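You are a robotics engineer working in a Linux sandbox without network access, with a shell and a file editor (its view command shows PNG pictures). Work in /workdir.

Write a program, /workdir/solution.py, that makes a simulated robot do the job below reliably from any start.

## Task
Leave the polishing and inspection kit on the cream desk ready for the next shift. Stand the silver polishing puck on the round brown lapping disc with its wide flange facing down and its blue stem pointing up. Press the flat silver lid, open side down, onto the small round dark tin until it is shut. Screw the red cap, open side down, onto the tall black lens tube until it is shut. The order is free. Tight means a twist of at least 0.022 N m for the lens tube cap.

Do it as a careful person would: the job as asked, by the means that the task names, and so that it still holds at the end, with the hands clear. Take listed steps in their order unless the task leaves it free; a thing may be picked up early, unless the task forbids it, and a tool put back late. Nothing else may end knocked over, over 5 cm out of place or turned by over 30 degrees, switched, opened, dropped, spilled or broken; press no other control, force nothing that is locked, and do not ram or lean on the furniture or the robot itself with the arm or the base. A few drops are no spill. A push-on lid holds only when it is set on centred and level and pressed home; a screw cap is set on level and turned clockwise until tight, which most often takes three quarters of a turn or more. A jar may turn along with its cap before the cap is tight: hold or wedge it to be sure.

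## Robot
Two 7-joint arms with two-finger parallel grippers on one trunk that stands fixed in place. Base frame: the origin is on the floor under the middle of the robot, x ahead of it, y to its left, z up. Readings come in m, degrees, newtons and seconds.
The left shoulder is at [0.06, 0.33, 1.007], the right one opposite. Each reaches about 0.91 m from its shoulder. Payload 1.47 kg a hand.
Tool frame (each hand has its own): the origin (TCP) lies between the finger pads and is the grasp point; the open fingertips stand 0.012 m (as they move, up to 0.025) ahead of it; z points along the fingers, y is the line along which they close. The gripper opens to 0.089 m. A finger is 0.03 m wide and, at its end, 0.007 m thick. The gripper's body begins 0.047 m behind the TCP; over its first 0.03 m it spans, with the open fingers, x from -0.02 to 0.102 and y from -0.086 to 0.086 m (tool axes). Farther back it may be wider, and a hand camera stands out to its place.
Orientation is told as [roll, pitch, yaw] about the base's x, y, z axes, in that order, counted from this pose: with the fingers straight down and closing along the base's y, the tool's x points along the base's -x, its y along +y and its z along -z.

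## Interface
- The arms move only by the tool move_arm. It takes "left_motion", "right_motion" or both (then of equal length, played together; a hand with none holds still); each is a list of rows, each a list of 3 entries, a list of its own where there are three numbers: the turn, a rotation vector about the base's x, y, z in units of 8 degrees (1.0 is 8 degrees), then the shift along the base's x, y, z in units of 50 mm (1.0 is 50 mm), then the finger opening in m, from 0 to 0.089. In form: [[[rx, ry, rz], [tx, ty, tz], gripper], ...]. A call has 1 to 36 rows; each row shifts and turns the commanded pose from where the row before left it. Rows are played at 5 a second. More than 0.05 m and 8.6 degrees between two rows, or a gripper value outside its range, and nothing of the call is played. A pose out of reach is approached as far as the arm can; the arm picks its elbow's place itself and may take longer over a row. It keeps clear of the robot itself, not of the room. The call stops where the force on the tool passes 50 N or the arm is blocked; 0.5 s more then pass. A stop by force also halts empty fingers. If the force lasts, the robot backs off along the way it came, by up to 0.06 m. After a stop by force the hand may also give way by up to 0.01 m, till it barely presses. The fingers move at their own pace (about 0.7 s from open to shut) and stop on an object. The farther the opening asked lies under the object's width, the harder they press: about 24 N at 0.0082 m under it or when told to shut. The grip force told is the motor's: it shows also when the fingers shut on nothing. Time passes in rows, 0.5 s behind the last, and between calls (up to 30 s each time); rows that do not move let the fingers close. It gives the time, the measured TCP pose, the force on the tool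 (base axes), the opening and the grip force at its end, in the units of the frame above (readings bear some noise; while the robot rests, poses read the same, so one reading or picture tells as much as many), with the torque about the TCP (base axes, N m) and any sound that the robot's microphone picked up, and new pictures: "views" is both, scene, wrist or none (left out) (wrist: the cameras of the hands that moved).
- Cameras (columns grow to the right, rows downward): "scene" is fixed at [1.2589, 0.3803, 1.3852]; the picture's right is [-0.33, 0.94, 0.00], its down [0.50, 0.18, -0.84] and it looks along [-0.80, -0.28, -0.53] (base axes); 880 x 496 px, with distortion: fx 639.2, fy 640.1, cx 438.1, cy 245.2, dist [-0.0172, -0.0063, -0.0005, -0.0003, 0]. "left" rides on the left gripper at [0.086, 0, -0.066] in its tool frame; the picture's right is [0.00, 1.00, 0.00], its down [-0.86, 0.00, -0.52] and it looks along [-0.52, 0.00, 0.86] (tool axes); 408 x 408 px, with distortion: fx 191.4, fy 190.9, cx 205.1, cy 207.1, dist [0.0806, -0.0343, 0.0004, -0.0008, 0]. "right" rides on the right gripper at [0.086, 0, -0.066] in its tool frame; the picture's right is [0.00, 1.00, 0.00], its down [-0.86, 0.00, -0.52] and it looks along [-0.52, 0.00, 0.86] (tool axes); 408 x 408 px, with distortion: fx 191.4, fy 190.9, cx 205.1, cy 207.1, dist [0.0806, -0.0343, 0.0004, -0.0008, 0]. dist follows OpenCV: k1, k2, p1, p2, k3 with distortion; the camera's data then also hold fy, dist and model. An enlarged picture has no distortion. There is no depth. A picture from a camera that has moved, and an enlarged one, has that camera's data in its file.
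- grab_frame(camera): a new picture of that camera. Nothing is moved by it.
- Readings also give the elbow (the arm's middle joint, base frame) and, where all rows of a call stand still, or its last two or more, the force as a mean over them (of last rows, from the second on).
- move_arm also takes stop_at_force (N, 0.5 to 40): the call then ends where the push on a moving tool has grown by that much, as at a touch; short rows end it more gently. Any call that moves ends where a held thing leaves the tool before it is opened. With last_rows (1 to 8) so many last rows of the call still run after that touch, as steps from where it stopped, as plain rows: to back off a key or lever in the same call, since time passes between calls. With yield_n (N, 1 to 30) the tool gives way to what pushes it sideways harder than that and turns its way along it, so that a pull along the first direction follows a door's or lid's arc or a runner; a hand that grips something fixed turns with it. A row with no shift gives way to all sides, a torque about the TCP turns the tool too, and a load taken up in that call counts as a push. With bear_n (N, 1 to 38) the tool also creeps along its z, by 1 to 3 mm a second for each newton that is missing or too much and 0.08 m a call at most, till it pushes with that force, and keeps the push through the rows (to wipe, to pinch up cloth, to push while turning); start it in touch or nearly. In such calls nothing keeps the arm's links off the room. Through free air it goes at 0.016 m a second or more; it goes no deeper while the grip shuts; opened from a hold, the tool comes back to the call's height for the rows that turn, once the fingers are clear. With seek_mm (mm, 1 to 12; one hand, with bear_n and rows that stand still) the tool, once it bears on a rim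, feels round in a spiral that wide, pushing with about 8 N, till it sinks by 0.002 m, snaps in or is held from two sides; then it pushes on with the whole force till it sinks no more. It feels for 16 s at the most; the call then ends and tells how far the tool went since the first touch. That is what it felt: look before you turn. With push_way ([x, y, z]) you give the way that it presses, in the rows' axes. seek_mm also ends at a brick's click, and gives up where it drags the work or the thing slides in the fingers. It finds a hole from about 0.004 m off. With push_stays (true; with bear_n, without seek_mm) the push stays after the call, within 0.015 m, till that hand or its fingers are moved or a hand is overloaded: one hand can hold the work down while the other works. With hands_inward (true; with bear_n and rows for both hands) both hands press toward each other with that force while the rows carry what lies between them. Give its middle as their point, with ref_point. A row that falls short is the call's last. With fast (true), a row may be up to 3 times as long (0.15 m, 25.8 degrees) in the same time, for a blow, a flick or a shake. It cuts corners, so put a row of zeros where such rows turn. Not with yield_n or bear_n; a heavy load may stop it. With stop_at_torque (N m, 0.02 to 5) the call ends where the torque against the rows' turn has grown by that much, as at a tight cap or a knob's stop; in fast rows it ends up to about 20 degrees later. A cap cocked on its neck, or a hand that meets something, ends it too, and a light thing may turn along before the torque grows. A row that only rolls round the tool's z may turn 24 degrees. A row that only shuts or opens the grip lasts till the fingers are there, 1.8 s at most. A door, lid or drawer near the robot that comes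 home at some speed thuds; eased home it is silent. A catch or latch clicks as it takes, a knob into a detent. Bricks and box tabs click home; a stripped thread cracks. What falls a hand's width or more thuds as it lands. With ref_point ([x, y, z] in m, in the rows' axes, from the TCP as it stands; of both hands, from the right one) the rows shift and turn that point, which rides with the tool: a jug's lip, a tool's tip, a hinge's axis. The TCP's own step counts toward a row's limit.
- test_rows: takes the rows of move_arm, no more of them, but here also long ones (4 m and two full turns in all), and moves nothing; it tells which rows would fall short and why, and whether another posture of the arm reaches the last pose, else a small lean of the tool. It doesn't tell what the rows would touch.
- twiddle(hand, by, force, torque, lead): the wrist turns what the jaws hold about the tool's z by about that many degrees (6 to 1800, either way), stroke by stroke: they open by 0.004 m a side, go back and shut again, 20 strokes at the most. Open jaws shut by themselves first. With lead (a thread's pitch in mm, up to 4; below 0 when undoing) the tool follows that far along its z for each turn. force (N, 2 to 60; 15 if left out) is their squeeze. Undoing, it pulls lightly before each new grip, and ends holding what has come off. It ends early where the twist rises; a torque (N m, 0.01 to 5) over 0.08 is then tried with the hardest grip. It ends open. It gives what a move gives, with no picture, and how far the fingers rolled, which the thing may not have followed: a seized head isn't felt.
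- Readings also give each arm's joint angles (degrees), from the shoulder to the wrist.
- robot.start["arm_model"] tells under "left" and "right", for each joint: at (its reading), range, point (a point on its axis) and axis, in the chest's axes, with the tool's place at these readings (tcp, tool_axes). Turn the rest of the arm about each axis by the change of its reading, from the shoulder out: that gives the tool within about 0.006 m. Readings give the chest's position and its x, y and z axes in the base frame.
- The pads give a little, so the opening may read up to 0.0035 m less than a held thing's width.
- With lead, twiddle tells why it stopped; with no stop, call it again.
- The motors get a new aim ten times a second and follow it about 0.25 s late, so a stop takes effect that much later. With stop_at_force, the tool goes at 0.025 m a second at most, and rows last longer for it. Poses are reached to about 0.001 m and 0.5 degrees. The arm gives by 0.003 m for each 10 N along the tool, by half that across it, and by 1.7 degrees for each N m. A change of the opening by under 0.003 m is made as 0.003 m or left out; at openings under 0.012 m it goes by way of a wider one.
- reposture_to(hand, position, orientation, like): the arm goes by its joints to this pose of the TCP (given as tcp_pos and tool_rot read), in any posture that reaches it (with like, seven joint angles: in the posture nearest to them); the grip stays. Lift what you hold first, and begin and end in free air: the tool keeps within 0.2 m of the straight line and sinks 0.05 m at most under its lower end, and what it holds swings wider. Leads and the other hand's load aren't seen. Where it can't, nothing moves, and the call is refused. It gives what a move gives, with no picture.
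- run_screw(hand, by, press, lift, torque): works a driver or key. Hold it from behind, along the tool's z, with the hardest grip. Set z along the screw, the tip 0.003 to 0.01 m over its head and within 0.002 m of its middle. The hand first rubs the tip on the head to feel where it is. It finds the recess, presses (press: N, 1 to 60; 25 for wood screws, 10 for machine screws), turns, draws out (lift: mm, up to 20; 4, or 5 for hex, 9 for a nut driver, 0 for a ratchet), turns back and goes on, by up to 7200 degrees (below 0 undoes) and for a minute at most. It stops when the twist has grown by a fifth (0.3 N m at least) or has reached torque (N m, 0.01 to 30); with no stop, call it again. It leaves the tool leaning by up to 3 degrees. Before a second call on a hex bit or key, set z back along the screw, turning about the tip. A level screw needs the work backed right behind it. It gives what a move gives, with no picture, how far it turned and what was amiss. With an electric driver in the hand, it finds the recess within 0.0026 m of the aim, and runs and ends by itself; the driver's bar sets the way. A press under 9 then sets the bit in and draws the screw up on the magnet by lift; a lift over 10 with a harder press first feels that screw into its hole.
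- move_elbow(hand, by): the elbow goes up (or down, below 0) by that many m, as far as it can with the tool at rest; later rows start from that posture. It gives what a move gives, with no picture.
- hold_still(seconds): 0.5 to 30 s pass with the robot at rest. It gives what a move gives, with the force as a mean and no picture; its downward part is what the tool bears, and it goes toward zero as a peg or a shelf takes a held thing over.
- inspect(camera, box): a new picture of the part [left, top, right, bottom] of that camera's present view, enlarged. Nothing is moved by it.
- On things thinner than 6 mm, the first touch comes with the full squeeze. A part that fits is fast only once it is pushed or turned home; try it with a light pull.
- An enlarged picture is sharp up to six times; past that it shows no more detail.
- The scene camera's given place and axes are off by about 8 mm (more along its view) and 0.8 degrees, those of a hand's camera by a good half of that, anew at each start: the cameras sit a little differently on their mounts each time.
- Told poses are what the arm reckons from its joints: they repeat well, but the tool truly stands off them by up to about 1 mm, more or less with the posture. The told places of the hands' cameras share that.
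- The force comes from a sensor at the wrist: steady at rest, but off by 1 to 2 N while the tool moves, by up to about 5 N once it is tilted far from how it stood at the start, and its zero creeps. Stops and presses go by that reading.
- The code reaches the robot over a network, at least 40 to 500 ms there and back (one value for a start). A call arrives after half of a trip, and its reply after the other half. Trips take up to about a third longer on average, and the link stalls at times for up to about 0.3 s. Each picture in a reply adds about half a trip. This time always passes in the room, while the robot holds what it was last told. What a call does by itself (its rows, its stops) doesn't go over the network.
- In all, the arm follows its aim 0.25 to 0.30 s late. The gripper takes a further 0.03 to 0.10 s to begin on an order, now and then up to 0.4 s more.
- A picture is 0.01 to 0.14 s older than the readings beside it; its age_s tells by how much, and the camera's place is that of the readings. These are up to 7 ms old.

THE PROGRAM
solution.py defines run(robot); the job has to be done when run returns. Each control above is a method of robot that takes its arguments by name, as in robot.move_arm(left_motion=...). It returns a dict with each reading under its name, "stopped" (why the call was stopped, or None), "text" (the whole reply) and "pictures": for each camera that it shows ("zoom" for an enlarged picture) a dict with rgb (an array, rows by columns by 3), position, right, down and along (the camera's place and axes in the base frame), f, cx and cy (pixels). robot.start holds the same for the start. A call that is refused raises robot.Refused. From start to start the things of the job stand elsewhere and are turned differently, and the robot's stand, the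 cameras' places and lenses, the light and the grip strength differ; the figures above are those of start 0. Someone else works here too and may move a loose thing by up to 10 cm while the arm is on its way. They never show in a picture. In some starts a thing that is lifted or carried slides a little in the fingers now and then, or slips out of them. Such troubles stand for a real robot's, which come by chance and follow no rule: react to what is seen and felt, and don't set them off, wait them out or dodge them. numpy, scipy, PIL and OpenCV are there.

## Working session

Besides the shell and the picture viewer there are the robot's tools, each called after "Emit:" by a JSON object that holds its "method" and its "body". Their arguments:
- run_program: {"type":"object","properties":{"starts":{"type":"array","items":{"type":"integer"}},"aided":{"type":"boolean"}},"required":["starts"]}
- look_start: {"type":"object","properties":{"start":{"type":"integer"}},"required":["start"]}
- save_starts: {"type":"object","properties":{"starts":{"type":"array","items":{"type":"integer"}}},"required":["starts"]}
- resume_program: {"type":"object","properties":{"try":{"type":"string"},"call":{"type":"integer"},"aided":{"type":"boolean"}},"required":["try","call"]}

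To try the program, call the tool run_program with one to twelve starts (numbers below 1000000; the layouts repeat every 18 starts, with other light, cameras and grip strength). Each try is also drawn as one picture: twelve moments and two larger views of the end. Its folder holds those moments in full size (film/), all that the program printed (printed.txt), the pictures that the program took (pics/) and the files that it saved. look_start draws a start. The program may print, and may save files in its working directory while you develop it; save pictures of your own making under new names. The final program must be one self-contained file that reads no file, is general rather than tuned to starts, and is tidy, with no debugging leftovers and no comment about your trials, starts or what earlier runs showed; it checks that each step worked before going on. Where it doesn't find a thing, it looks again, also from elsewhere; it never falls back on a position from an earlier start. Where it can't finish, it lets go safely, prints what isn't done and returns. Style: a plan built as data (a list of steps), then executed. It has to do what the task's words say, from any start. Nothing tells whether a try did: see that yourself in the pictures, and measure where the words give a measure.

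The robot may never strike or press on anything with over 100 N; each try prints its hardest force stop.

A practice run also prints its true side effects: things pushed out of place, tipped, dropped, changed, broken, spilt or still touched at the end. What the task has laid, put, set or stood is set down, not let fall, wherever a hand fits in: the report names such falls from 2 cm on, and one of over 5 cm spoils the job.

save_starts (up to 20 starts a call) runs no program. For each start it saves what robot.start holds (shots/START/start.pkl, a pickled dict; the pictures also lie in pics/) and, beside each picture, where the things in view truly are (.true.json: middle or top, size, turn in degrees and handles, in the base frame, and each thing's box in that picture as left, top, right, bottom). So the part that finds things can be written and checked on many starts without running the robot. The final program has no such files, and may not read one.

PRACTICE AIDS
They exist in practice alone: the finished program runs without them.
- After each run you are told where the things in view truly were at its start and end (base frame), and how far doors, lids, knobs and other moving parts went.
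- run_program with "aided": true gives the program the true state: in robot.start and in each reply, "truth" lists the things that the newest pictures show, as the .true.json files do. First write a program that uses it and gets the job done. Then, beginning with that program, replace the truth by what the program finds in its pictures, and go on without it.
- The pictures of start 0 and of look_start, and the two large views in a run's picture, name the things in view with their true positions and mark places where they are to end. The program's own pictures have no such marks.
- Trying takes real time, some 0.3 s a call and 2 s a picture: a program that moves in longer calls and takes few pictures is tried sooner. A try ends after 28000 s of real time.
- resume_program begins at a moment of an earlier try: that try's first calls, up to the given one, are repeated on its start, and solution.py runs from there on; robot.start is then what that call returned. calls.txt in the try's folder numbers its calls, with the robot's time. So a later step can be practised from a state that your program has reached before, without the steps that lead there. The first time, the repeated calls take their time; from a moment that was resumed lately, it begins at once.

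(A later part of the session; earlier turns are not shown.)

View /tmp/m0.png

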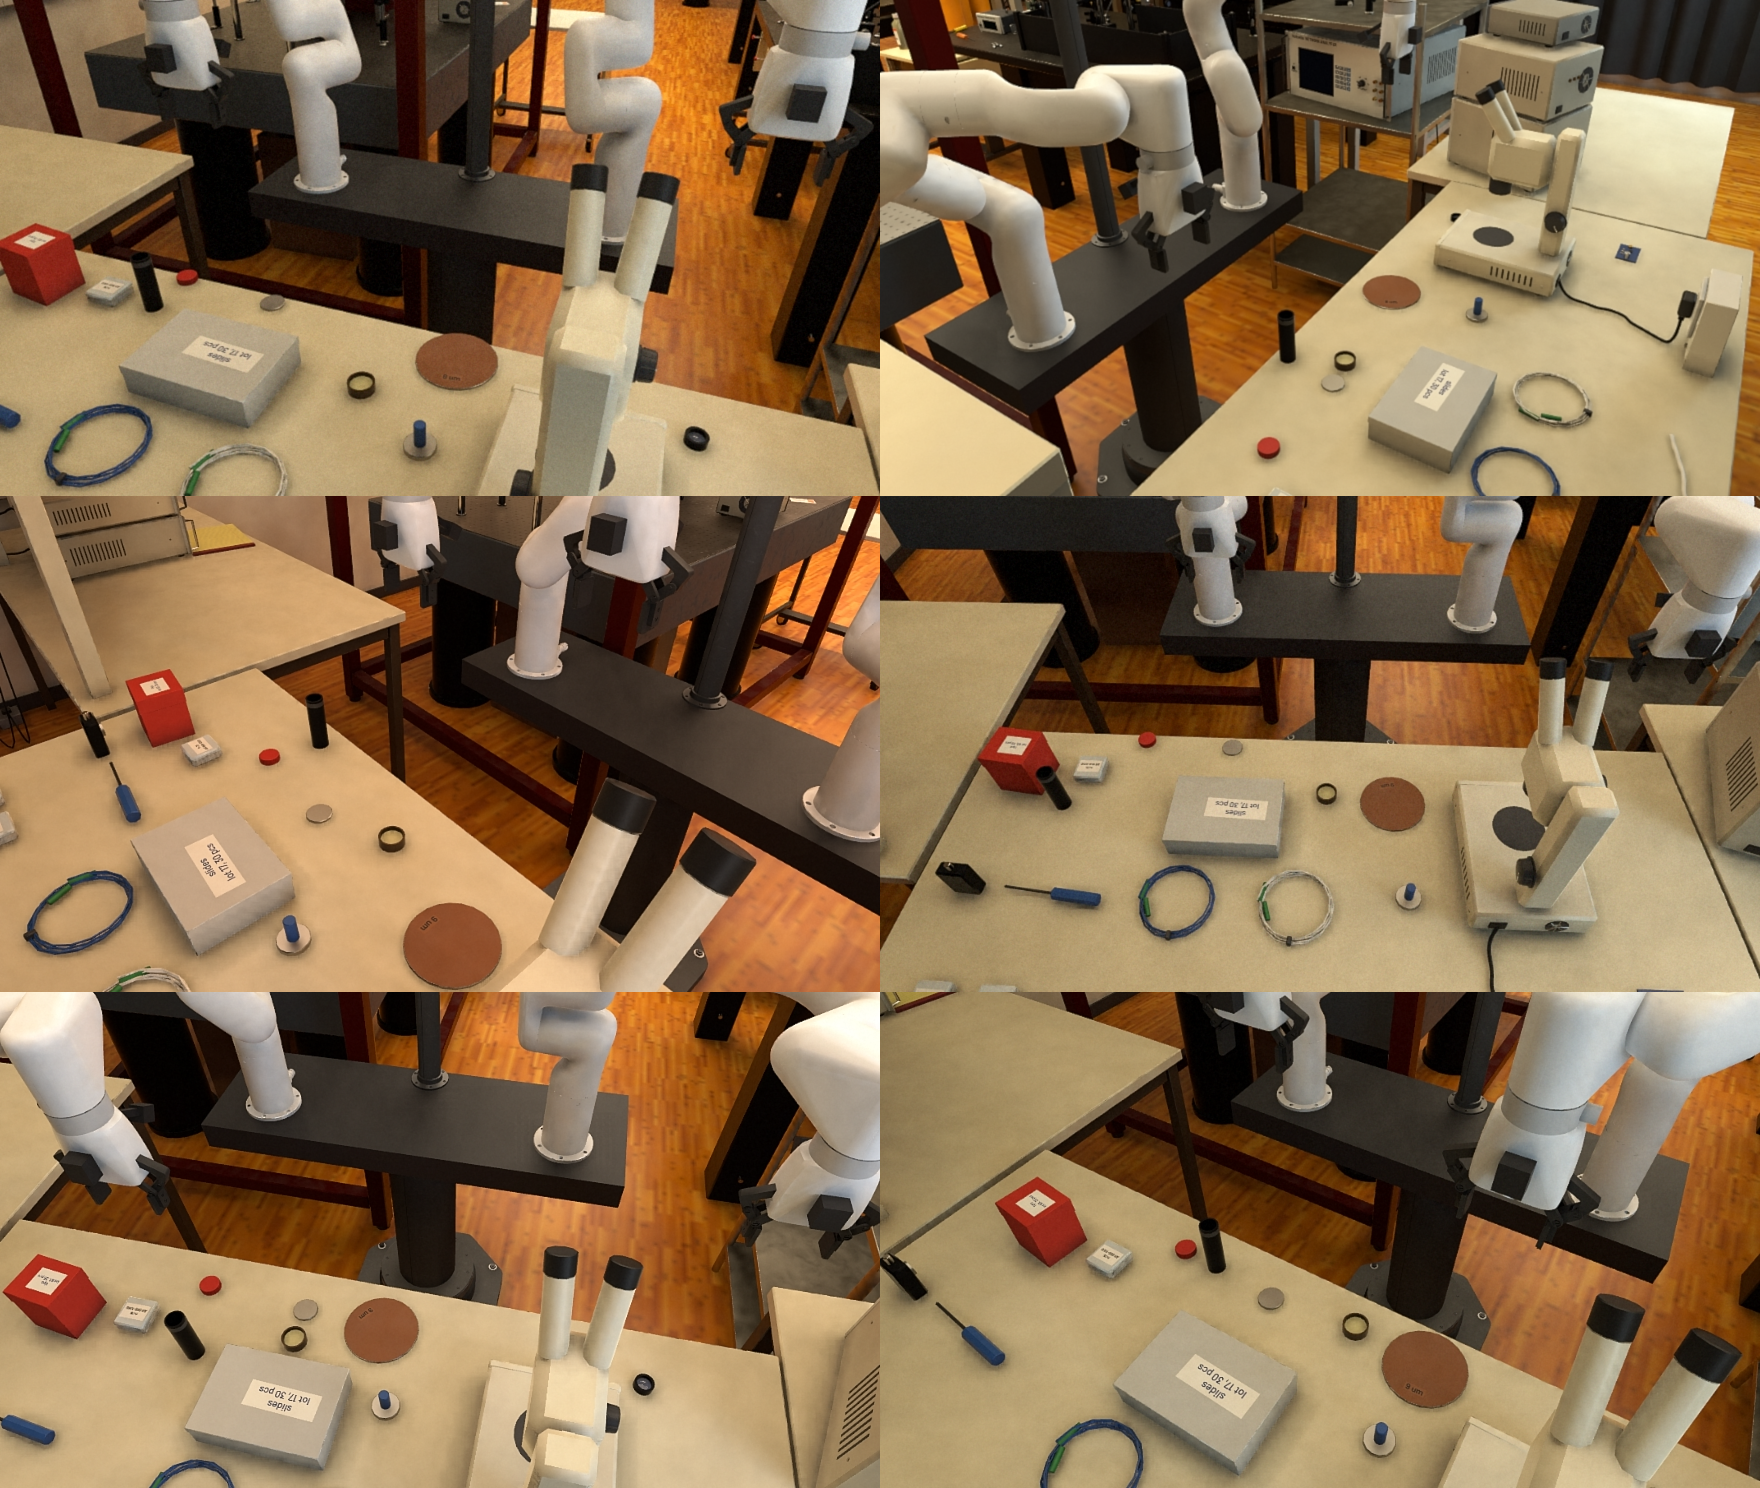

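View /tmp/m1.png

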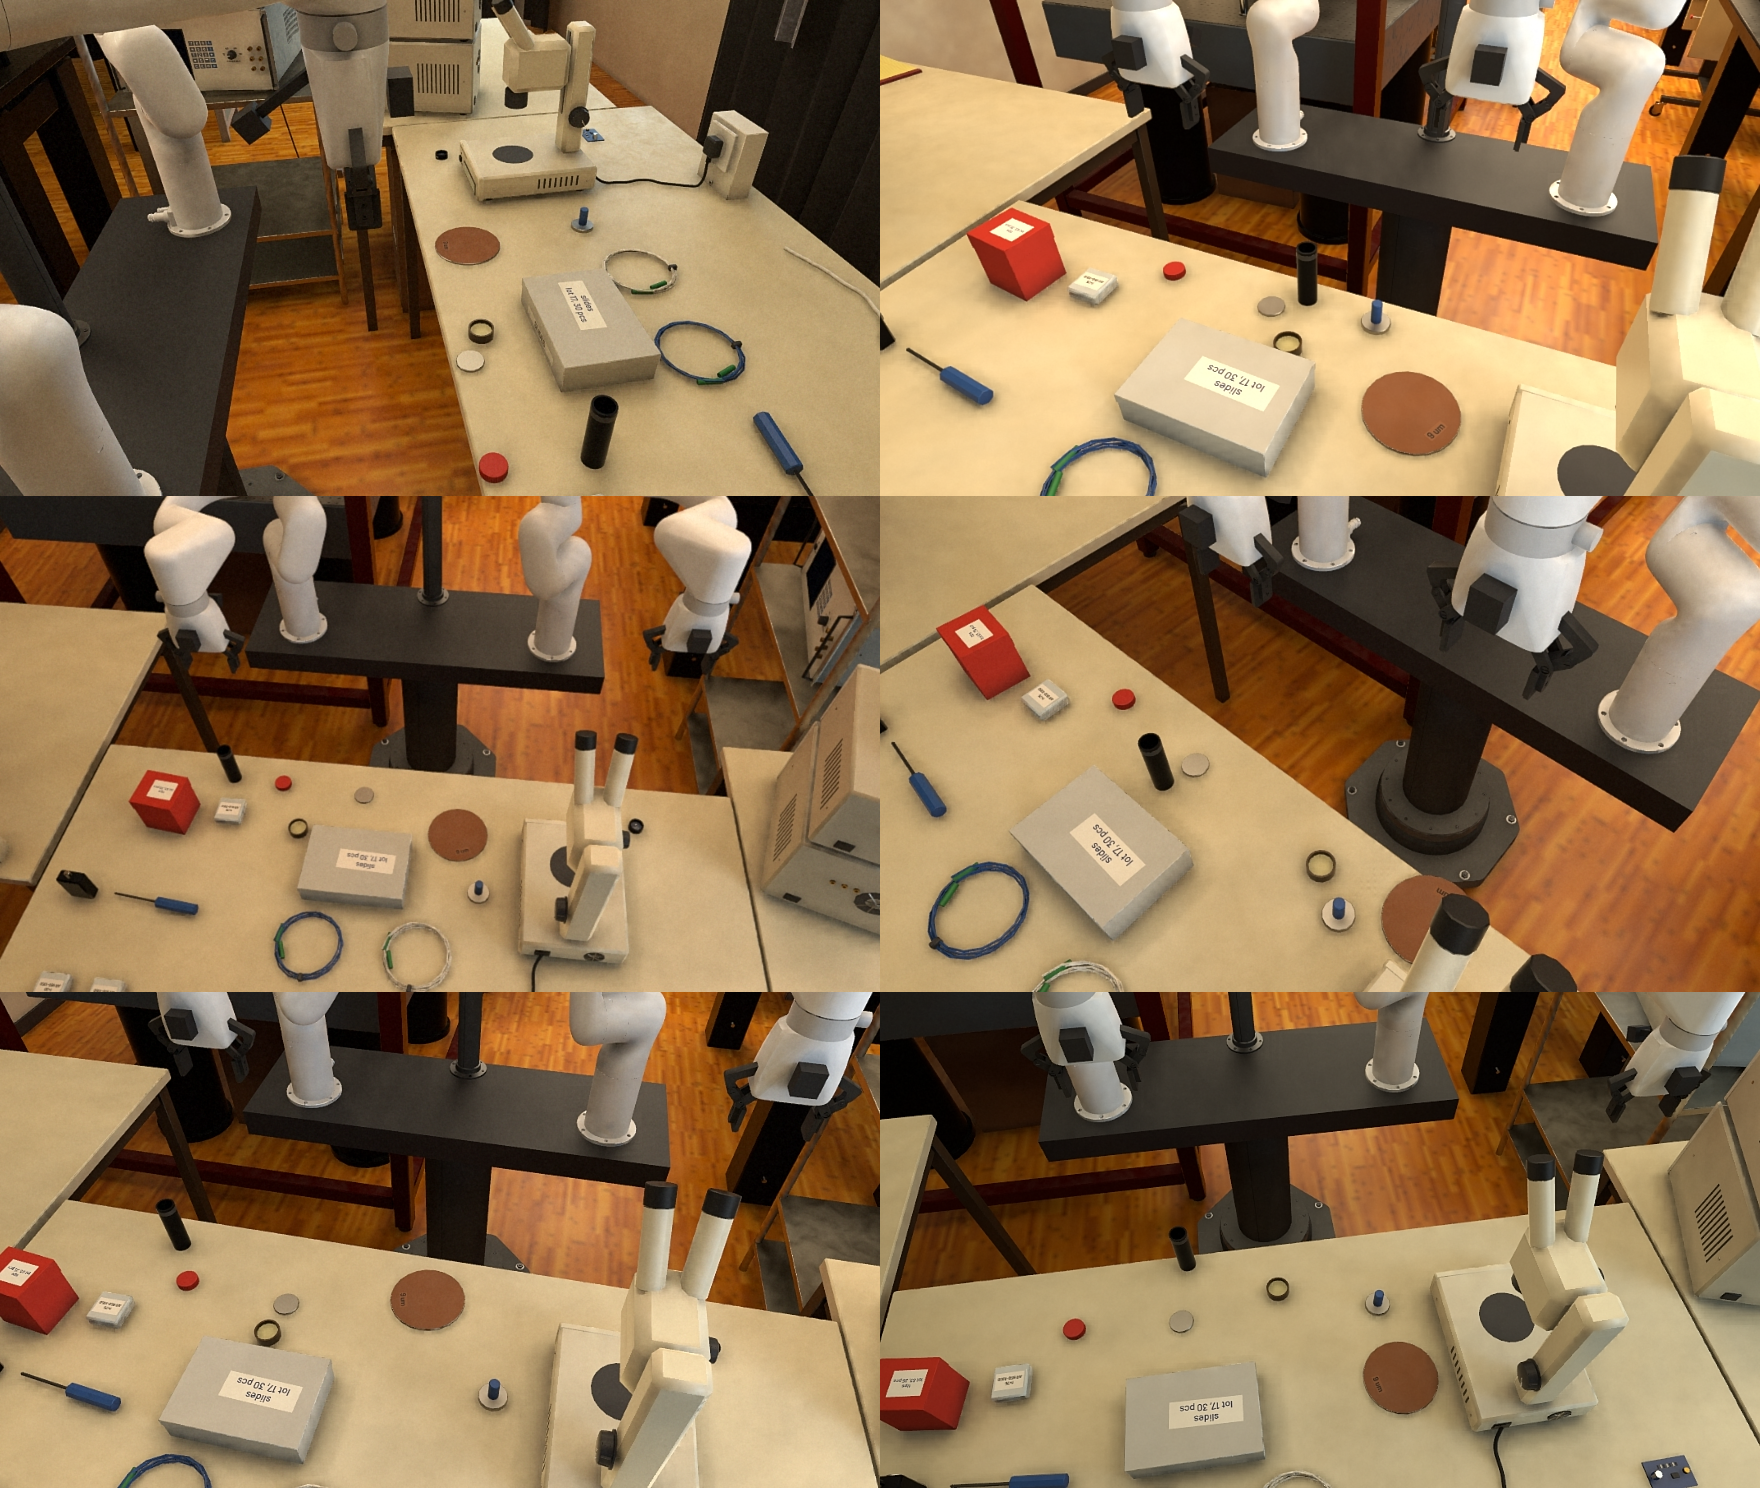

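View /tmp/m2.png

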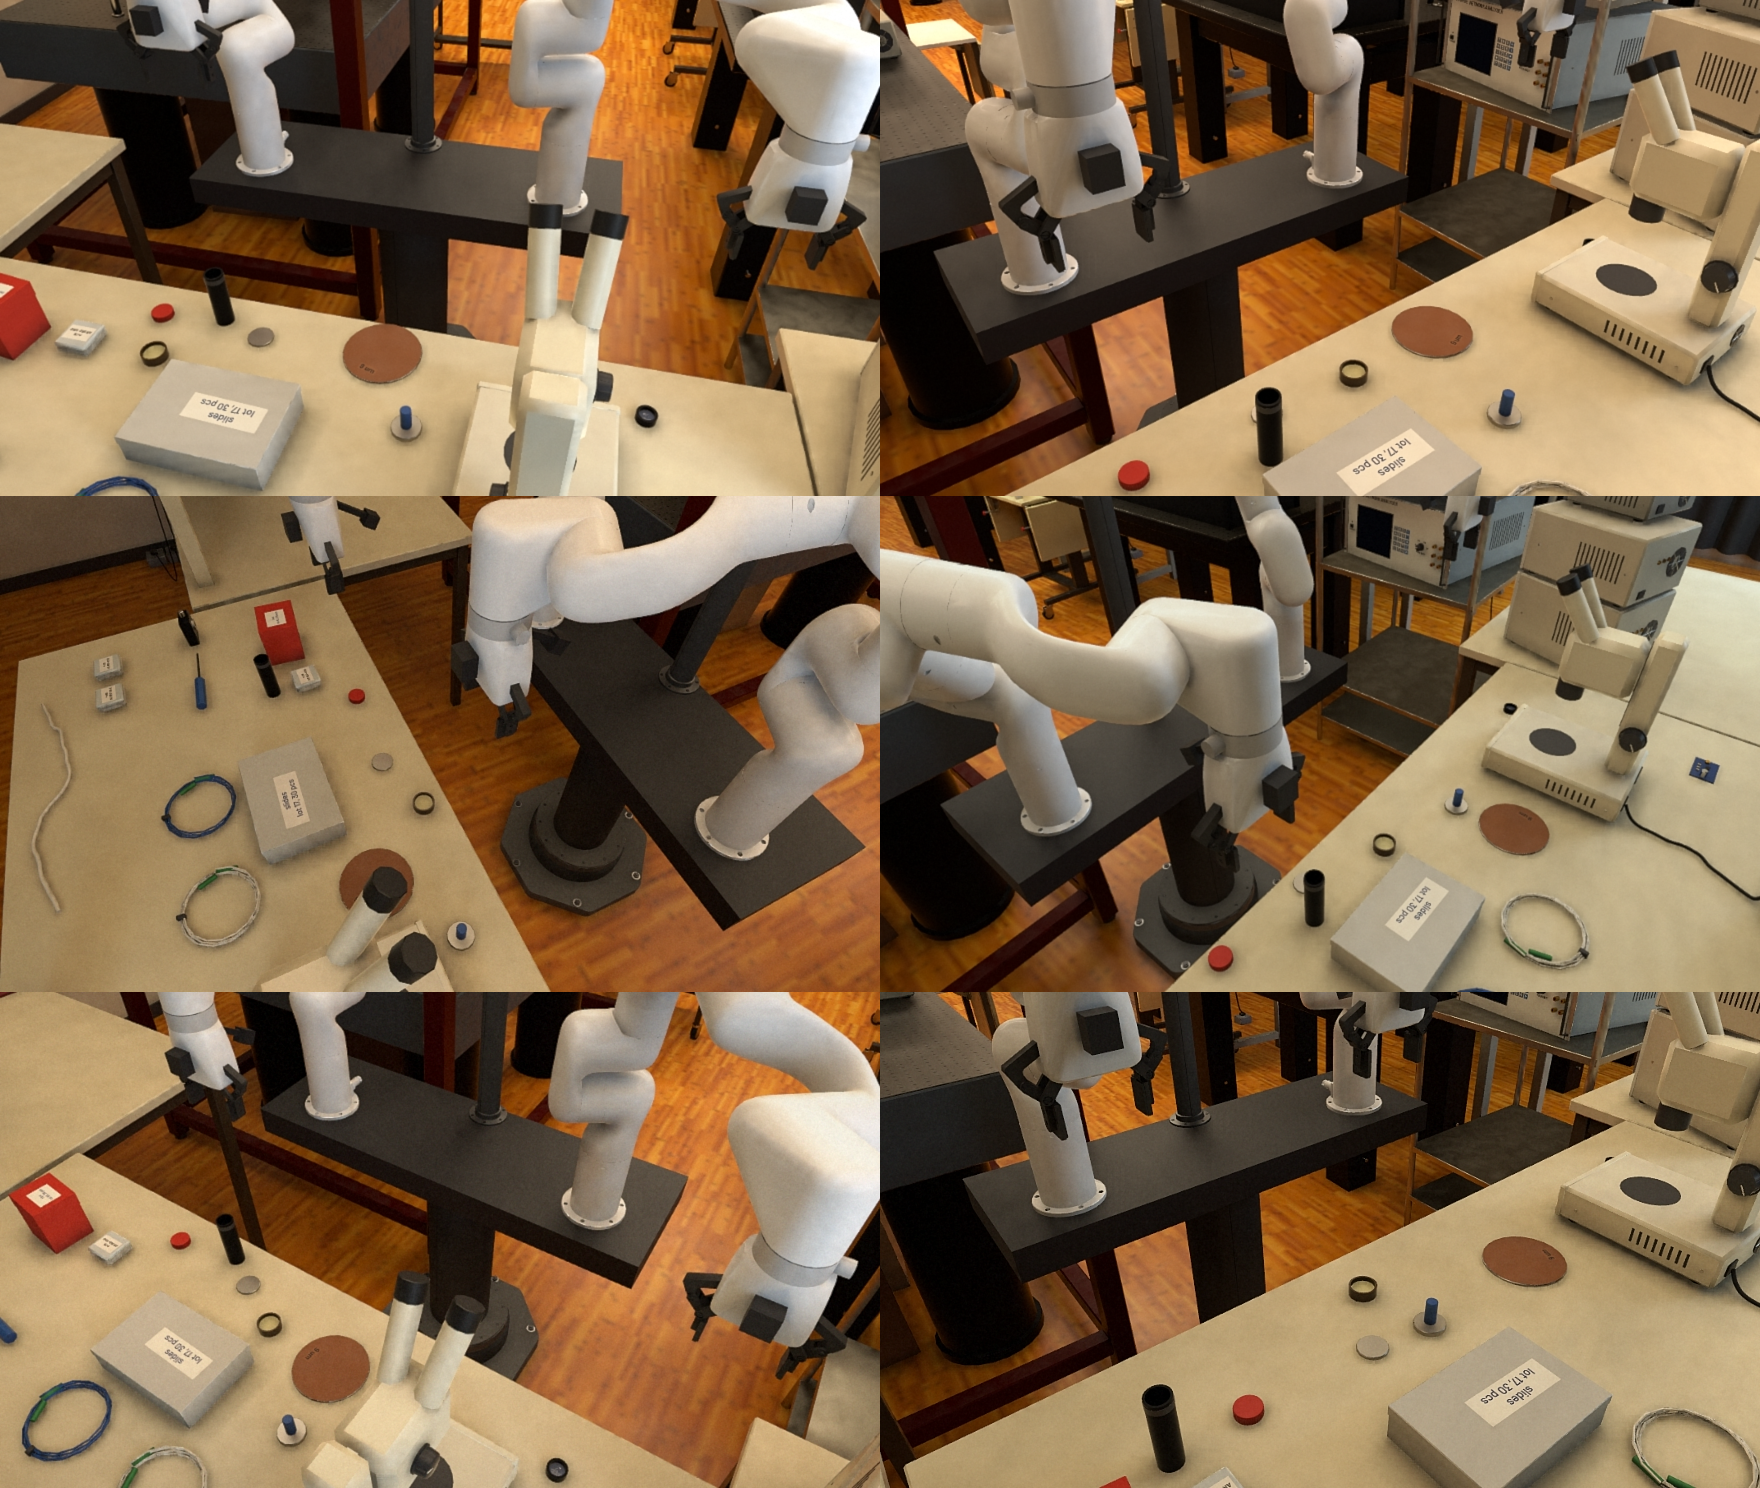

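```bash
cd /workdir; cat > /tmp/tab.py <<E
import json,pickle,glob,sys
import numpy as np
names=['polishing puck','lapping disc','gel tin','gel tin lid','extra long lens tube','lens tube cap']
for s in map(int,sys.argv[1:]):
    T={}
    for c in ['scene','left','right']:
        for t in json.load(open(f'shots/{s}/pics/000_{c}.true.json'))['things']:
            T[(t['name'],tuple(t['centre']))]=t
    d=pickle.load(open(f'shots/{s}/start.pkl','rb'))
    print(s,'L',d['left_tcp_pos'],d['left_tool_rot'],'R',d['right_tcp_pos'],d['right_tool_rot'],'chest',d['chest position'])
    print('   ',' | '.join(f"{n.split()[-1]} {t['centre']} t{t['tilt']}" for n in names for (k,_),t in T.items() if k==n))
    print('      ',' | '.join(f"{k} {t['centre']} {t.get('yaw')}" for (k,_),t in T.items() if k in('parts box','lens case','microscope head')))
    if s<3:
        for (k,_),t in T.items():
            print('         ',k,t['centre'],t.get('size'),t.get('yaw'),t.get('foot_top_z'))
E
python /tmp/tab.py $(seq 0 17)
```

```text
0 L [0.4007, 0.5407, 1.0552] [0.0, 0.0, 0.0] R [0.4616, -0.3114, 1.043] [0.0, 0.0, 0.0] chest [-0.0001, -0.0001, 1.0071]
    puck [0.727, 0.172, 0.771] t0 | disc [0.556, 0.165, 0.752] t0 | tin [0.657, 0.057, 0.758] t0 | lid [0.525, -0.17, 0.752] t0 | tube [0.599, -0.352, 0.8] t0 | cap [0.515, -0.35, 0.756] t0
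       lens case [0.6, -0.441, 0.761] -90.0 | parts box [0.617, -0.562, 0.8] -96.0 | parts box [0.705, -0.15, 0.775] -90.0 | microscope head [0.762, 0.363, 1.02] None
          polishing puck [0.727, 0.172, 0.771] [0.042, 0.042, 0.043] 160.0 [0.75, 0.793]
          lapping disc [0.556, 0.165, 0.752] [0.12, 0.12, 0.004] 98.0 [0.75, 0.754]
          gel tin [0.657, 0.057, 0.758] [0.041, 0.041, 0.016] -41.0 [0.75, 0.766]
          extra long lens tube [0.599, -0.352, 0.8] [0.029, 0.029, 0.1] -142.0 [0.75, 0.85]
          lens tube cap [0.515, -0.35, 0.756] [0.035, 0.035, 0.012] -90.0 [0.75, 0.762]
          gel tin lid [0.525, -0.17, 0.752] [0.041, 0.041, 0.005] -90.0 [0.75, 0.755]
          lens case [0.6, -0.441, 0.761] [0.055, 0.055, 0.021] -90.0 [0.75, 0.771]
          mounted lens [0.6, 0.503, 0.756] [0.029, 0.029, 0.013] -90.0 [0.75, 0.763]
          stereo microscope power button [0.633, 0.433, 0.778] None None None
          parts box [0.617, -0.562, 0.8] [0.09, 0.08, 0.1] -96.0 [0.75, 0.85]
          spare lamp supply current dial [0.444, 0.863, 0.848] None None None
          parts box [0.705, -0.15, 0.775] [0.2, 0.14, 0.05] -90.0 [0.75, 0.8]
          microscope head [0.762, 0.363, 1.02] None None None
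          microscope zoom knob [0.786, 0.41, 1.01] None None None
          spare amplifier [0.62, 0.89, 1.03] [0.23, 0.3, 0.16] -108.0 [0.95, 1.11]
1 L [0.3865, 0.562, 1.0754] [0.0, 0.0, -0.1] R [0.4271, -0.282, 1.0214] [0.0, 0.0, 0.0] chest [0.0, 0.0001, 1.0071]
    puck [0.784, 0.145, 0.771] t0 | disc [0.6, 0.134, 0.752] t0 | tin [0.629, -0.114, 0.758] t0 | lid [0.637, -0.17, 0.752] t0 | tube [0.53, -0.153, 0.8] t0 | cap [0.627, -0.35, 0.756] t0
       lens case [0.712, -0.441, 0.761] -90.0 | microscope head [0.762, 0.363, 1.02] None
          polishing puck [0.784, 0.145, 0.771] [0.042, 0.042, 0.043] -16.0 [0.75, 0.793]
          lapping disc [0.6, 0.134, 0.752] [0.12, 0.12, 0.004] 26.0 [0.75, 0.754]
          gel tin [0.629, -0.114, 0.758] [0.041, 0.041, 0.016] -2.0 [0.75, 0.766]
          extra long lens tube [0.53, -0.153, 0.8] [0.029, 0.029, 0.1] 148.0 [0.75, 0.85]
          lens tube cap [0.627, -0.35, 0.756] [0.035, 0.035, 0.012] -90.0 [0.75, 0.762]
          gel tin lid [0.637, -0.17, 0.752] [0.041, 0.041, 0.005] -90.0 [0.75, 0.755]
          spare lamp supply current dial [0.444, 0.863, 0.848] None None None
          mounted lens [0.6, 0.503, 0.756] [0.029, 0.029, 0.013] -90.0 [0.75, 0.763]
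          spare amplifier [0.62, 0.89, 1.03] [0.23, 0.3, 0.16] -108.0 [0.95, 1.11]
          stereo microscope power button [0.633, 0.433, 0.778] None None None
          lens case [0.712, -0.441, 0.761] [0.055, 0.055, 0.021] -90.0 [0.75, 0.771]
          microscope head [0.762, 0.363, 1.02] None None None
2 L [0.3895, 0.0409, 1.091] [0.0, 0.0, -0.1] R [0.4217, -0.3271, 1.0142] [0.0, 0.0, 0.0] chest [-0.0, 0.0, 1.0069]
    puck [0.849, -0.042, 0.771] t0 | disc [0.702, 0.092, 0.752] t0 | tin [0.652, -0.096, 0.758] t0 | lid [0.701, -0.22, 0.752] t0 | tube [0.598, -0.381, 0.8] t0 | cap [0.691, -0.4, 0.756] t0
       
          polishing puck [0.849, -0.042, 0.771] [0.042, 0.042, 0.043] -38.0 [0.75, 0.793]
          lapping disc [0.702, 0.092, 0.752] [0.12, 0.12, 0.004] 6.0 [0.75, 0.754]
          gel tin [0.652, -0.096, 0.758] [0.041, 0.041, 0.016] 34.0 [0.75, 0.766]
          extra long lens tube [0.598, -0.381, 0.8] [0.029, 0.029, 0.1] 85.0 [0.75, 0.85]
          lens tube cap [0.691, -0.4, 0.756] [0.035, 0.035, 0.012] -90.0 [0.75, 0.762]
          gel tin lid [0.701, -0.22, 0.752] [0.041, 0.041, 0.005] -90.0 [0.75, 0.755]
3 L [0.5272, 0.5497, 0.9889] [0.0, 0.0, 0.0] R [0.295, -0.258, 1.0079] [0.0, 0.0, 0.0] chest [0.0001, 0.0, 1.0069]
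    puck [0.844, 0.125, 0.771] t0 | disc [0.653, 0.105, 0.752] t0 | tin [0.641, -0.021, 0.758] t0 | lid [0.53, -0.22, 0.752] t0 | tube [0.682, -0.524, 0.8] t0 | cap [0.52, -0.4, 0.756] t0
       microscope head [0.762, 0.313, 1.02] None
4 L [0.4783, 0.6328, 0.9953] [0.0, 0.0, 0.0] R [0.5867, -0.2775, 0.9878] [0.0, 0.0, 0.0] chest [-0.0001, 0.0001, 1.007]
    puck [0.717, 0.125, 0.771] t0 | disc [0.589, 0.081, 0.752] t0 | tin [0.64, -0.051, 0.758] t0 | lid [0.58, -0.055, 0.752] t0 | tube [0.693, -0.203, 0.8] t0 | cap [0.57, -0.235, 0.756] t0
       lens case [0.655, -0.326, 0.761] -90.0 | parts box [0.672, -0.447, 0.8] -96.0 | parts box [0.76, -0.035, 0.775] -90.0
5 L [0.4888, 0.2146, 1.0006] [-0.1, 0.0, 0.0] R [0.428, -0.1768, 1.0725] [-0.1, -0.1, 0.1] chest [-0.0001, -0.0001, 1.007]
    puck [0.699, 0.179, 0.771] t0 | disc [0.569, 0.187, 0.752] t0 | tin [0.562, 0.07, 0.758] t0 | lid [0.58, -0.071, 0.752] t0 | tube [0.57, -0.186, 0.8] t0 | cap [0.57, -0.251, 0.756] t0
       microscope head [0.762, 0.363, 1.02] None | lens case [0.655, -0.342, 0.761] -90.0 | parts box [0.76, -0.051, 0.775] -90.0
6 L [0.4093, 0.5261, 1.0851] [0.0, 0.0, 0.0] R [0.3948, -0.2413, 1.0913] [0.0, -0.1, -0.1] chest [-0.0, 0.0, 1.0071]
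    puck [0.819, 0.143, 0.771] t0 | disc [0.584, 0.123, 0.752] t0 | tin [0.555, -0.117, 0.758] t0 | lid [0.527, -0.17, 0.752] t0 | tube [0.642, -0.356, 0.8] t0 | cap [0.517, -0.35, 0.756] t0
       microscope head [0.762, 0.363, 1.02] None | lens case [0.602, -0.441, 0.761] -90.0
7 L [0.4377, 0.1506, 1.0214] [0.0, 0.0, 0.0] R [0.5032, -0.2908, 0.9984] [-0.1, 0.0, 0.1] chest [0.0001, 0.0, 1.007]
    puck [0.553, 0.066, 0.771] t0 | disc [0.68, 0.154, 0.752] t0 | tin [0.646, -0.031, 0.758] t0 | lid [0.58, -0.09, 0.752] t0 | tube [0.542, -0.047, 0.8] t0 | cap [0.57, -0.27, 0.756] t0
       lens case [0.655, -0.361, 0.761] -90.0 | parts box [0.672, -0.481, 0.8] -96.0 | microscope head [0.762, 0.363, 1.02] None | parts box [0.76, -0.07, 0.775] -90.0
8 L [0.4026, 0.5373, 1.0375] [0.0, 0.0, 0.0] R [0.4639, -0.3804, 1.0064] [0.0, 0.0, -0.1] chest [0.0002, 0.0001, 1.0068]
    puck [0.781, 0.188, 0.771] t0 | disc [0.655, 0.137, 0.752] t0 | tin [0.679, -0.192, 0.758] t0 | lid [0.58, -0.072, 0.752] t0 | tube [0.563, -0.364, 0.8] t0 | cap [0.57, -0.252, 0.756] t0
       parts box [0.672, -0.464, 0.8] -96.0 | lens case [0.655, -0.343, 0.761] -90.0 | microscope head [0.762, 0.363, 1.02] None
9 L [0.417, 0.2007, 1.0787] [0.0, 0.0, 0.0] R [0.4351, -0.157, 0.9995] [0.0, 0.0, 0.0] chest [-0.0001, -0.0001, 1.007]
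    puck [0.618, 0.178, 0.771] t0 | disc [0.547, 0.27, 0.752] t0 | tin [0.583, 0.118, 0.758] t0 | lid [0.58, -0.133, 0.752] t0 | tube [0.63, -0.147, 0.8] t0 | cap [0.57, -0.313, 0.756] t0
       microscope head [0.762, 0.363, 1.02] None | parts box [0.76, -0.113, 0.775] -90.0 | lens case [0.655, -0.403, 0.761] -90.0
10 L [0.4166, 0.5123, 1.0502] [0.0, 0.0, 0.0] R [0.4193, -0.3312, 1.0318] [0.0, -0.1, -0.1] chest [-0.0001, 0.0001, 1.007]
    puck [0.748, 0.187, 0.771] t0 | disc [0.593, 0.055, 0.752] t0 | tin [0.713, -0.176, 0.758] t0 | lid [0.651, -0.17, 0.752] t0 | tube [0.563, -0.401, 0.8] t0 | cap [0.641, -0.35, 0.756] t0
       microscope head [0.762, 0.363, 1.02] None | lens case [0.726, -0.441, 0.761] -90.0
11 L [0.4746, 0.6379, 0.9855] [0.0, 0.0, 0.0] R [0.4063, -0.2225, 1.0911] [0.0, 0.0, -0.1] chest [0.0002, 0.0001, 1.0069]
    puck [0.653, 0.17, 0.771] t0 | disc [0.788, 0.181, 0.752] t0 | tin [0.6, 0.001, 0.758] t0 | lid [0.636, -0.17, 0.752] t0 | tube [0.52, -0.156, 0.8] t0 | cap [0.626, -0.35, 0.756] t0
       microscope head [0.762, 0.363, 1.02] None
12 L [0.4876, 0.619, 0.9877] [0.0, 0.0, -0.1] R [0.3779, -0.2676, 1.0908] [0.0, 0.0, -0.2] chest [-0.0001, 0.0, 1.0067]
    puck [0.694, 0.179, 0.771] t0 | disc [0.566, 0.105, 0.752] t0 | tin [0.656, -0.234, 0.758] t0 | lid [0.58, -0.093, 0.752] t0 | tube [0.555, -0.168, 0.8] t0 | cap [0.57, -0.273, 0.756] t0
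       microscope head [0.762, 0.363, 1.02] None | lens case [0.655, -0.364, 0.761] -90.0
13 L [0.4075, 0.5291, 1.0602] [0.0, 0.0, 0.0] R [0.4989, -0.3514, 1.0269] [-0.2, -0.1, 0.1] chest [-0.0, -0.0, 1.007]
    puck [0.771, 0.035, 0.771] t0 | disc [0.591, 0.089, 0.752] t0 | tin [0.595, -0.072, 0.758] t0 | lid [0.58, -0.207, 0.752] t0 | tube [0.64, -0.242, 0.8] t0 | cap [0.57, -0.387, 0.756] t0
       lens case [0.655, -0.477, 0.761] -90.0 | parts box [0.672, -0.598, 0.8] -96.0 | microscope head [0.762, 0.363, 1.02] None | parts box [0.76, -0.187, 0.775] -90.0
14 L [0.4525, 0.0973, 1.0232] [0.0, 0.0, 0.0] R [0.5627, -0.3258, 1.0053] [-0.1, 0.0, -0.1] chest [0.0, -0.0, 1.0071]
    puck [0.586, 0.3, 0.771] t0 | disc [0.675, 0.165, 0.752] t0 | tin [0.545, 0.062, 0.758] t0 | lid [0.58, -0.059, 0.752] t0 | tube [0.729, -0.329, 0.8] t0 | cap [0.57, -0.239, 0.756] t0
       lens case [0.655, -0.33, 0.761] -90.0 | parts box [0.672, -0.451, 0.8] -96.0 | microscope head [0.762, 0.363, 1.02] None | parts box [0.76, -0.039, 0.775] -90.0
15 L [0.3923, 0.5537, 1.0707] [0.0, 0.0, 0.0] R [0.565, -0.2879, 0.9891] [0.0, -0.1, -0.1] chest [0.0001, -0.0, 1.0071]
    puck [0.649, 0.14, 0.771] t0 | disc [0.756, 0.155, 0.752] t0 | tin [0.597, -0.027, 0.758] t0 | lid [0.539, -0.17, 0.752] t0 | tube [0.591, -0.212, 0.8] t0 | cap [0.529, -0.35, 0.756] t0
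       lens case [0.614, -0.441, 0.761] -90.0 | parts box [0.719, -0.15, 0.775] -90.0 | parts box [0.631, -0.562, 0.8] -96.0 | microscope head [0.762, 0.363, 1.02] None
16 L [0.4714, 0.6419, 1.0075] [0.0, 0.0, 0.0] R [0.4361, -0.2436, 0.9964] [0.0, -0.1, 0.0] chest [-0.0001, 0.0001, 1.007]
    puck [0.753, 0.151, 0.771] t0 | disc [0.635, 0.129, 0.752] t0 | tin [0.627, -0.006, 0.758] t0 | lid [0.58, -0.1, 0.752] t0 | tube [0.544, -0.163, 0.8] t0 | cap [0.57, -0.28, 0.756] t0
       lens case [0.655, -0.371, 0.761] -90.0 | parts box [0.672, -0.492, 0.8] -96.0 | microscope head [0.762, 0.363, 1.02] None | parts box [0.76, -0.08, 0.775] -90.0
17 L [0.4611, 0.0413, 1.0186] [0.0, 0.0, 0.0] R [0.4524, -0.3738, 1.0495] [0.0, 0.1, 0.0] chest [-0.0002, 0.0001, 1.0071]
    puck [0.695, -0.083, 0.771] t0 | disc [0.683, 0.131, 0.752] t0 | tin [0.589, -0.107, 0.758] t0 | lid [0.68, -0.17, 0.752] t0 | tube [0.673, -0.45, 0.8] t0 | cap [0.67, -0.35, 0.756] t0
       lens case [0.755, -0.441, 0.761] -90.0 | microscope head [0.762, 0.363, 1.02] None | parts box [0.772, -0.562, 0.8] -96.0
```

```bash
cd /workdir; python - <<E
from PIL import Image
im=Image.new('RGB',(408*4,408*3))
for i in range(6):
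    for j,c in enumerate(['right','left']):
        im.paste(Image.open(f'shots/{i+1}/pics/000_{c}.png'),(((i%2)*2+j)*408,(i//2)*408))
im.save(f'/tmp/m0.png')
E
```

```text
(no output)
```

View /tmp/m0.png

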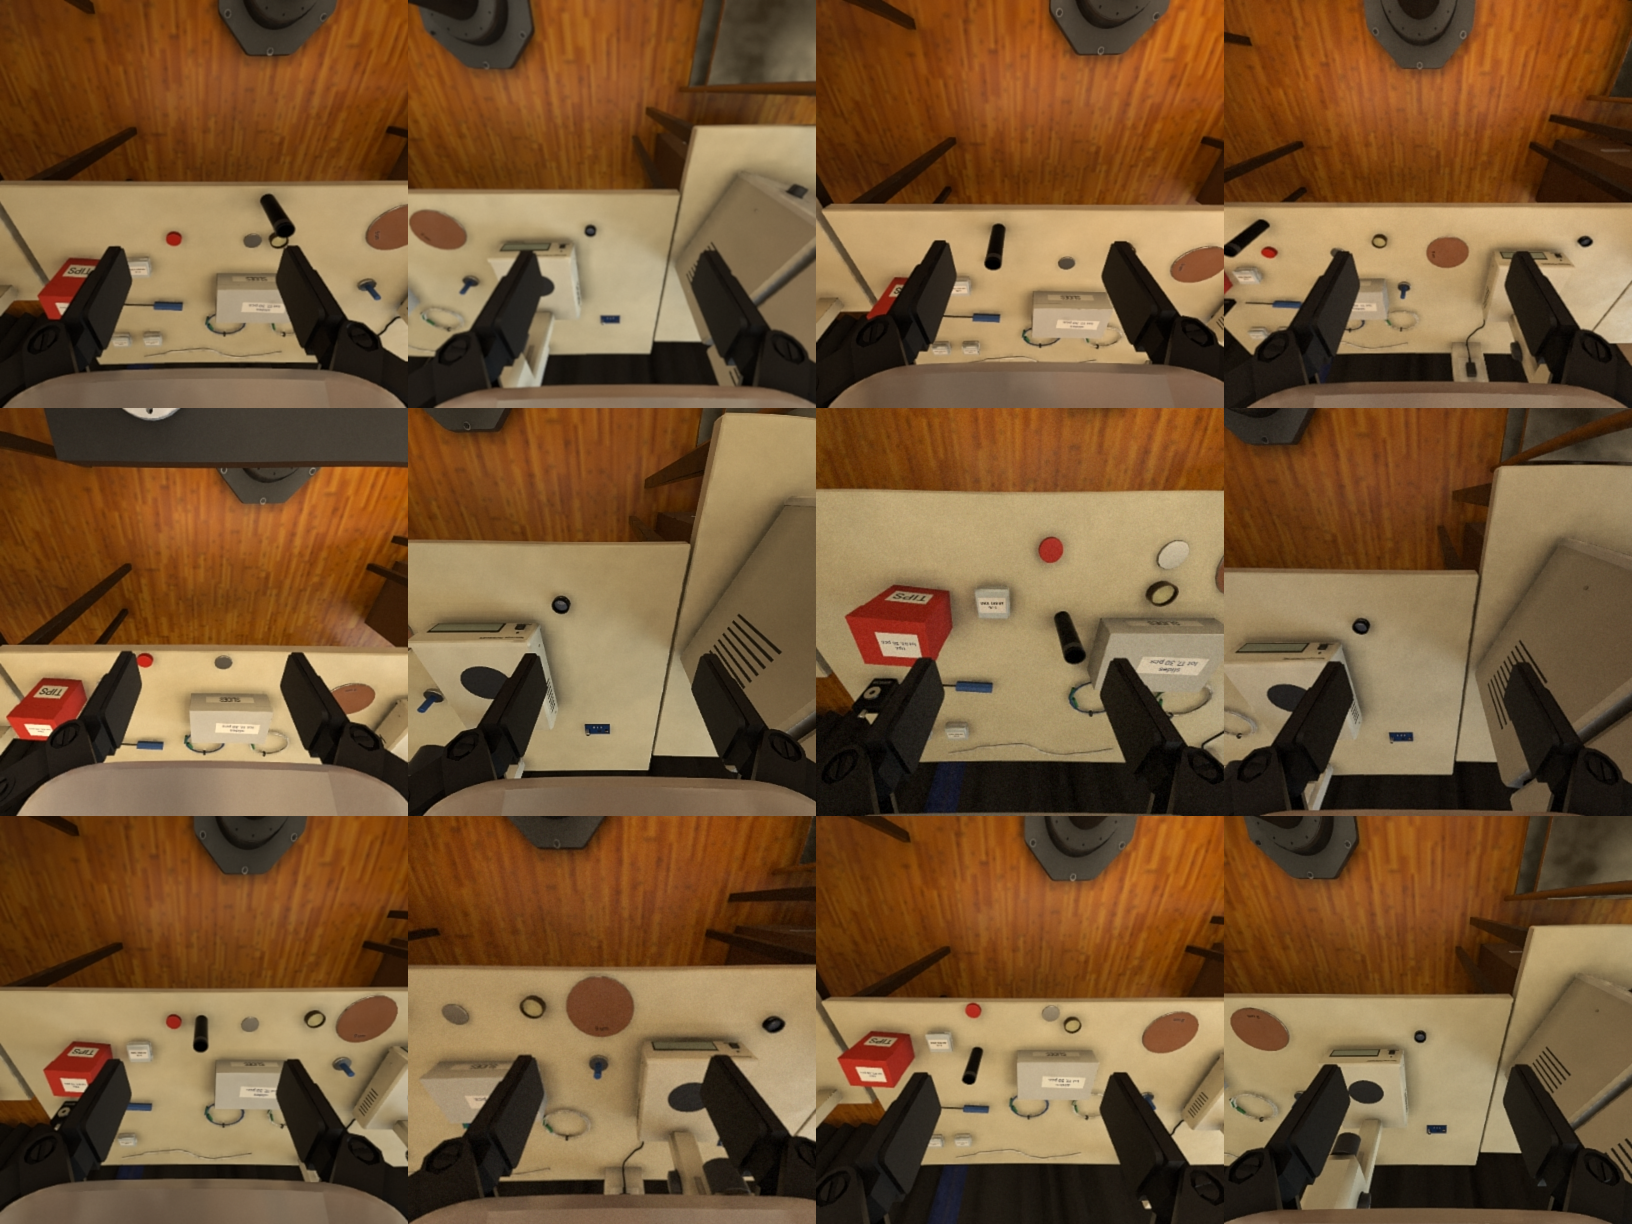

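```bash
mkdir -p /workdir/dev; cd /workdir; cat > dev/base.py <<'E'
import numpy as np, pickle, os, sys, time
from scipy.spatial.transform import Rotation as Rot
R0=np.diag([-1.,1,-1])
def rot(rpy): return Rot.from_euler('xyz',rpy,degrees=True).as_matrix()@R0
class H:
    def __init__(s,robot):
        s.r=robot; s.last=robot.start; s.log=[]
        s.grip={h:robot.start[h+'_finger_gap'] for h in('left','right')}
        s.grip={h:min(g,0.089) for h,g in s.grip.items()}
        s.truth={}; s.note(robot.start)
    def note(s,o):
        if 'left_tcp_pos' in o: s.last=o
        for t in o.get('truth',[]) or []: s.truth[t['name']]=t
        return o
    def pose(s,h): return np.array(s.last[h+'_tcp_pos']),rot(s.last[h+'_tool_rot'])
    def move(s,h,p=None,rpy=None,g=None,step=0.04,turn=None,n=None,hold=0,**kw):
        p0,Ra=s.pose(h)
        d=np.zeros(3) if p is None else np.array(p)-p0
        w=np.zeros(3) if rpy is None else Rot.from_matrix(rot(rpy)@Ra.T).as_rotvec(degrees=True)
        if turn is not None: w=np.array([0,0,turn],float)
        if g is not None: s.grip[h]=g
        n=n or max(1,int(np.ceil(max(np.linalg.norm(d)/step,np.linalg.norm(w)/8))))
        rows=[[list(w/n/8),list(d/n/0.05),s.grip[h]]]*n+[[[0,0,0],[0,0,0],s.grip[h]]]*hold
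        while rows:
            o=s.note(s.r.move_arm(**{h+'_motion':rows[:36]},**kw)); rows=rows[36:]
            if o['stopped']: break
        s.show(h,o)
        return o
    def show(s,h,o):
        print(h[0],o['clock'],o[h+'_tcp_pos'],o[h+'_tool_rot'],'F',o[h+'_ft_force'],'T',o[h+'_wrist_torque'],'gap',o[h+'_finger_gap'],o[h+'_grip_force'],'j7',o[h+'_joint angles'][6],o['stopped'],o.get('sound',''))
E
cat > solution.py <<'E'
import sys; sys.path.insert(0,'/workdir/dev')
from base import *
def run(robot):
    print(os.getcwd(), [a for a in dir(robot) if not a.startswith('_')])
    h=H(robot)
    T=h.truth
    print(T.keys())
    cap=np.array(T['lens tube cap']['centre']); lid=np.array(T['gel tin lid']['centre']); tin=np.array(T['gel tin']['centre']);tube=np.array(T['extra long lens tube']['centre']); puck=np.array(T['polishing puck']['centre'])
    o=robot.inspect(camera='scene',box=[100,0,300,150]); print(o['text']); print({k:v for k,v in o['pictures']['zoom'].items() if k!='rgb'},o['pictures']['zoom']['rgb'].shape, o.keys())
    def proj(pic,p):
        d=p-pic['position']; z=d@pic['along']; return pic['cx']+pic['f']*(d@pic['right'])/z, pic['cy']+pic['f']*(d@pic['down'])/z
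    def zoom(p,half=40):
        pic=robot.grab_frame(camera='right')['pictures']['right']
        u,v=proj(pic,p)
        t=time.time()
        o=robot.inspect(camera='right',box=[int(u-half),int(v-half),int(u+half),int(v+half)])
        print(time.time()-t,o['text'][:300],{k:v for k,v in o['pictures']['zoom'].items() if k!='rgb'},o['pictures']['zoom']['rgb'].shape)
    o=h.move('right',[tube[0],tube[1],0.93]); print(o['text'])
    zoom(tube+[0,0,0.04]); zoom(cap)
    h.move('right',[lid[0],lid[1],0.93]);h.move('right',[lid[0],lid[1],0.83]); zoom(lid)
    h.move('right',[tin[0],tin[1],0.93]);h.move('right',[tin[0],tin[1],0.84]); zoom(tin); zoom(puck)
    print(robot.test_rows(right_motion=[[[0,0,10],[0,0,0],0.089]])['text'])
    print(robot.test_rows(right_motion=[[[0,0,-10],[0,0,0],0.089]]))
    print(robot.hold_still(seconds=2)['text'])
E
```

```text
(no output)
```

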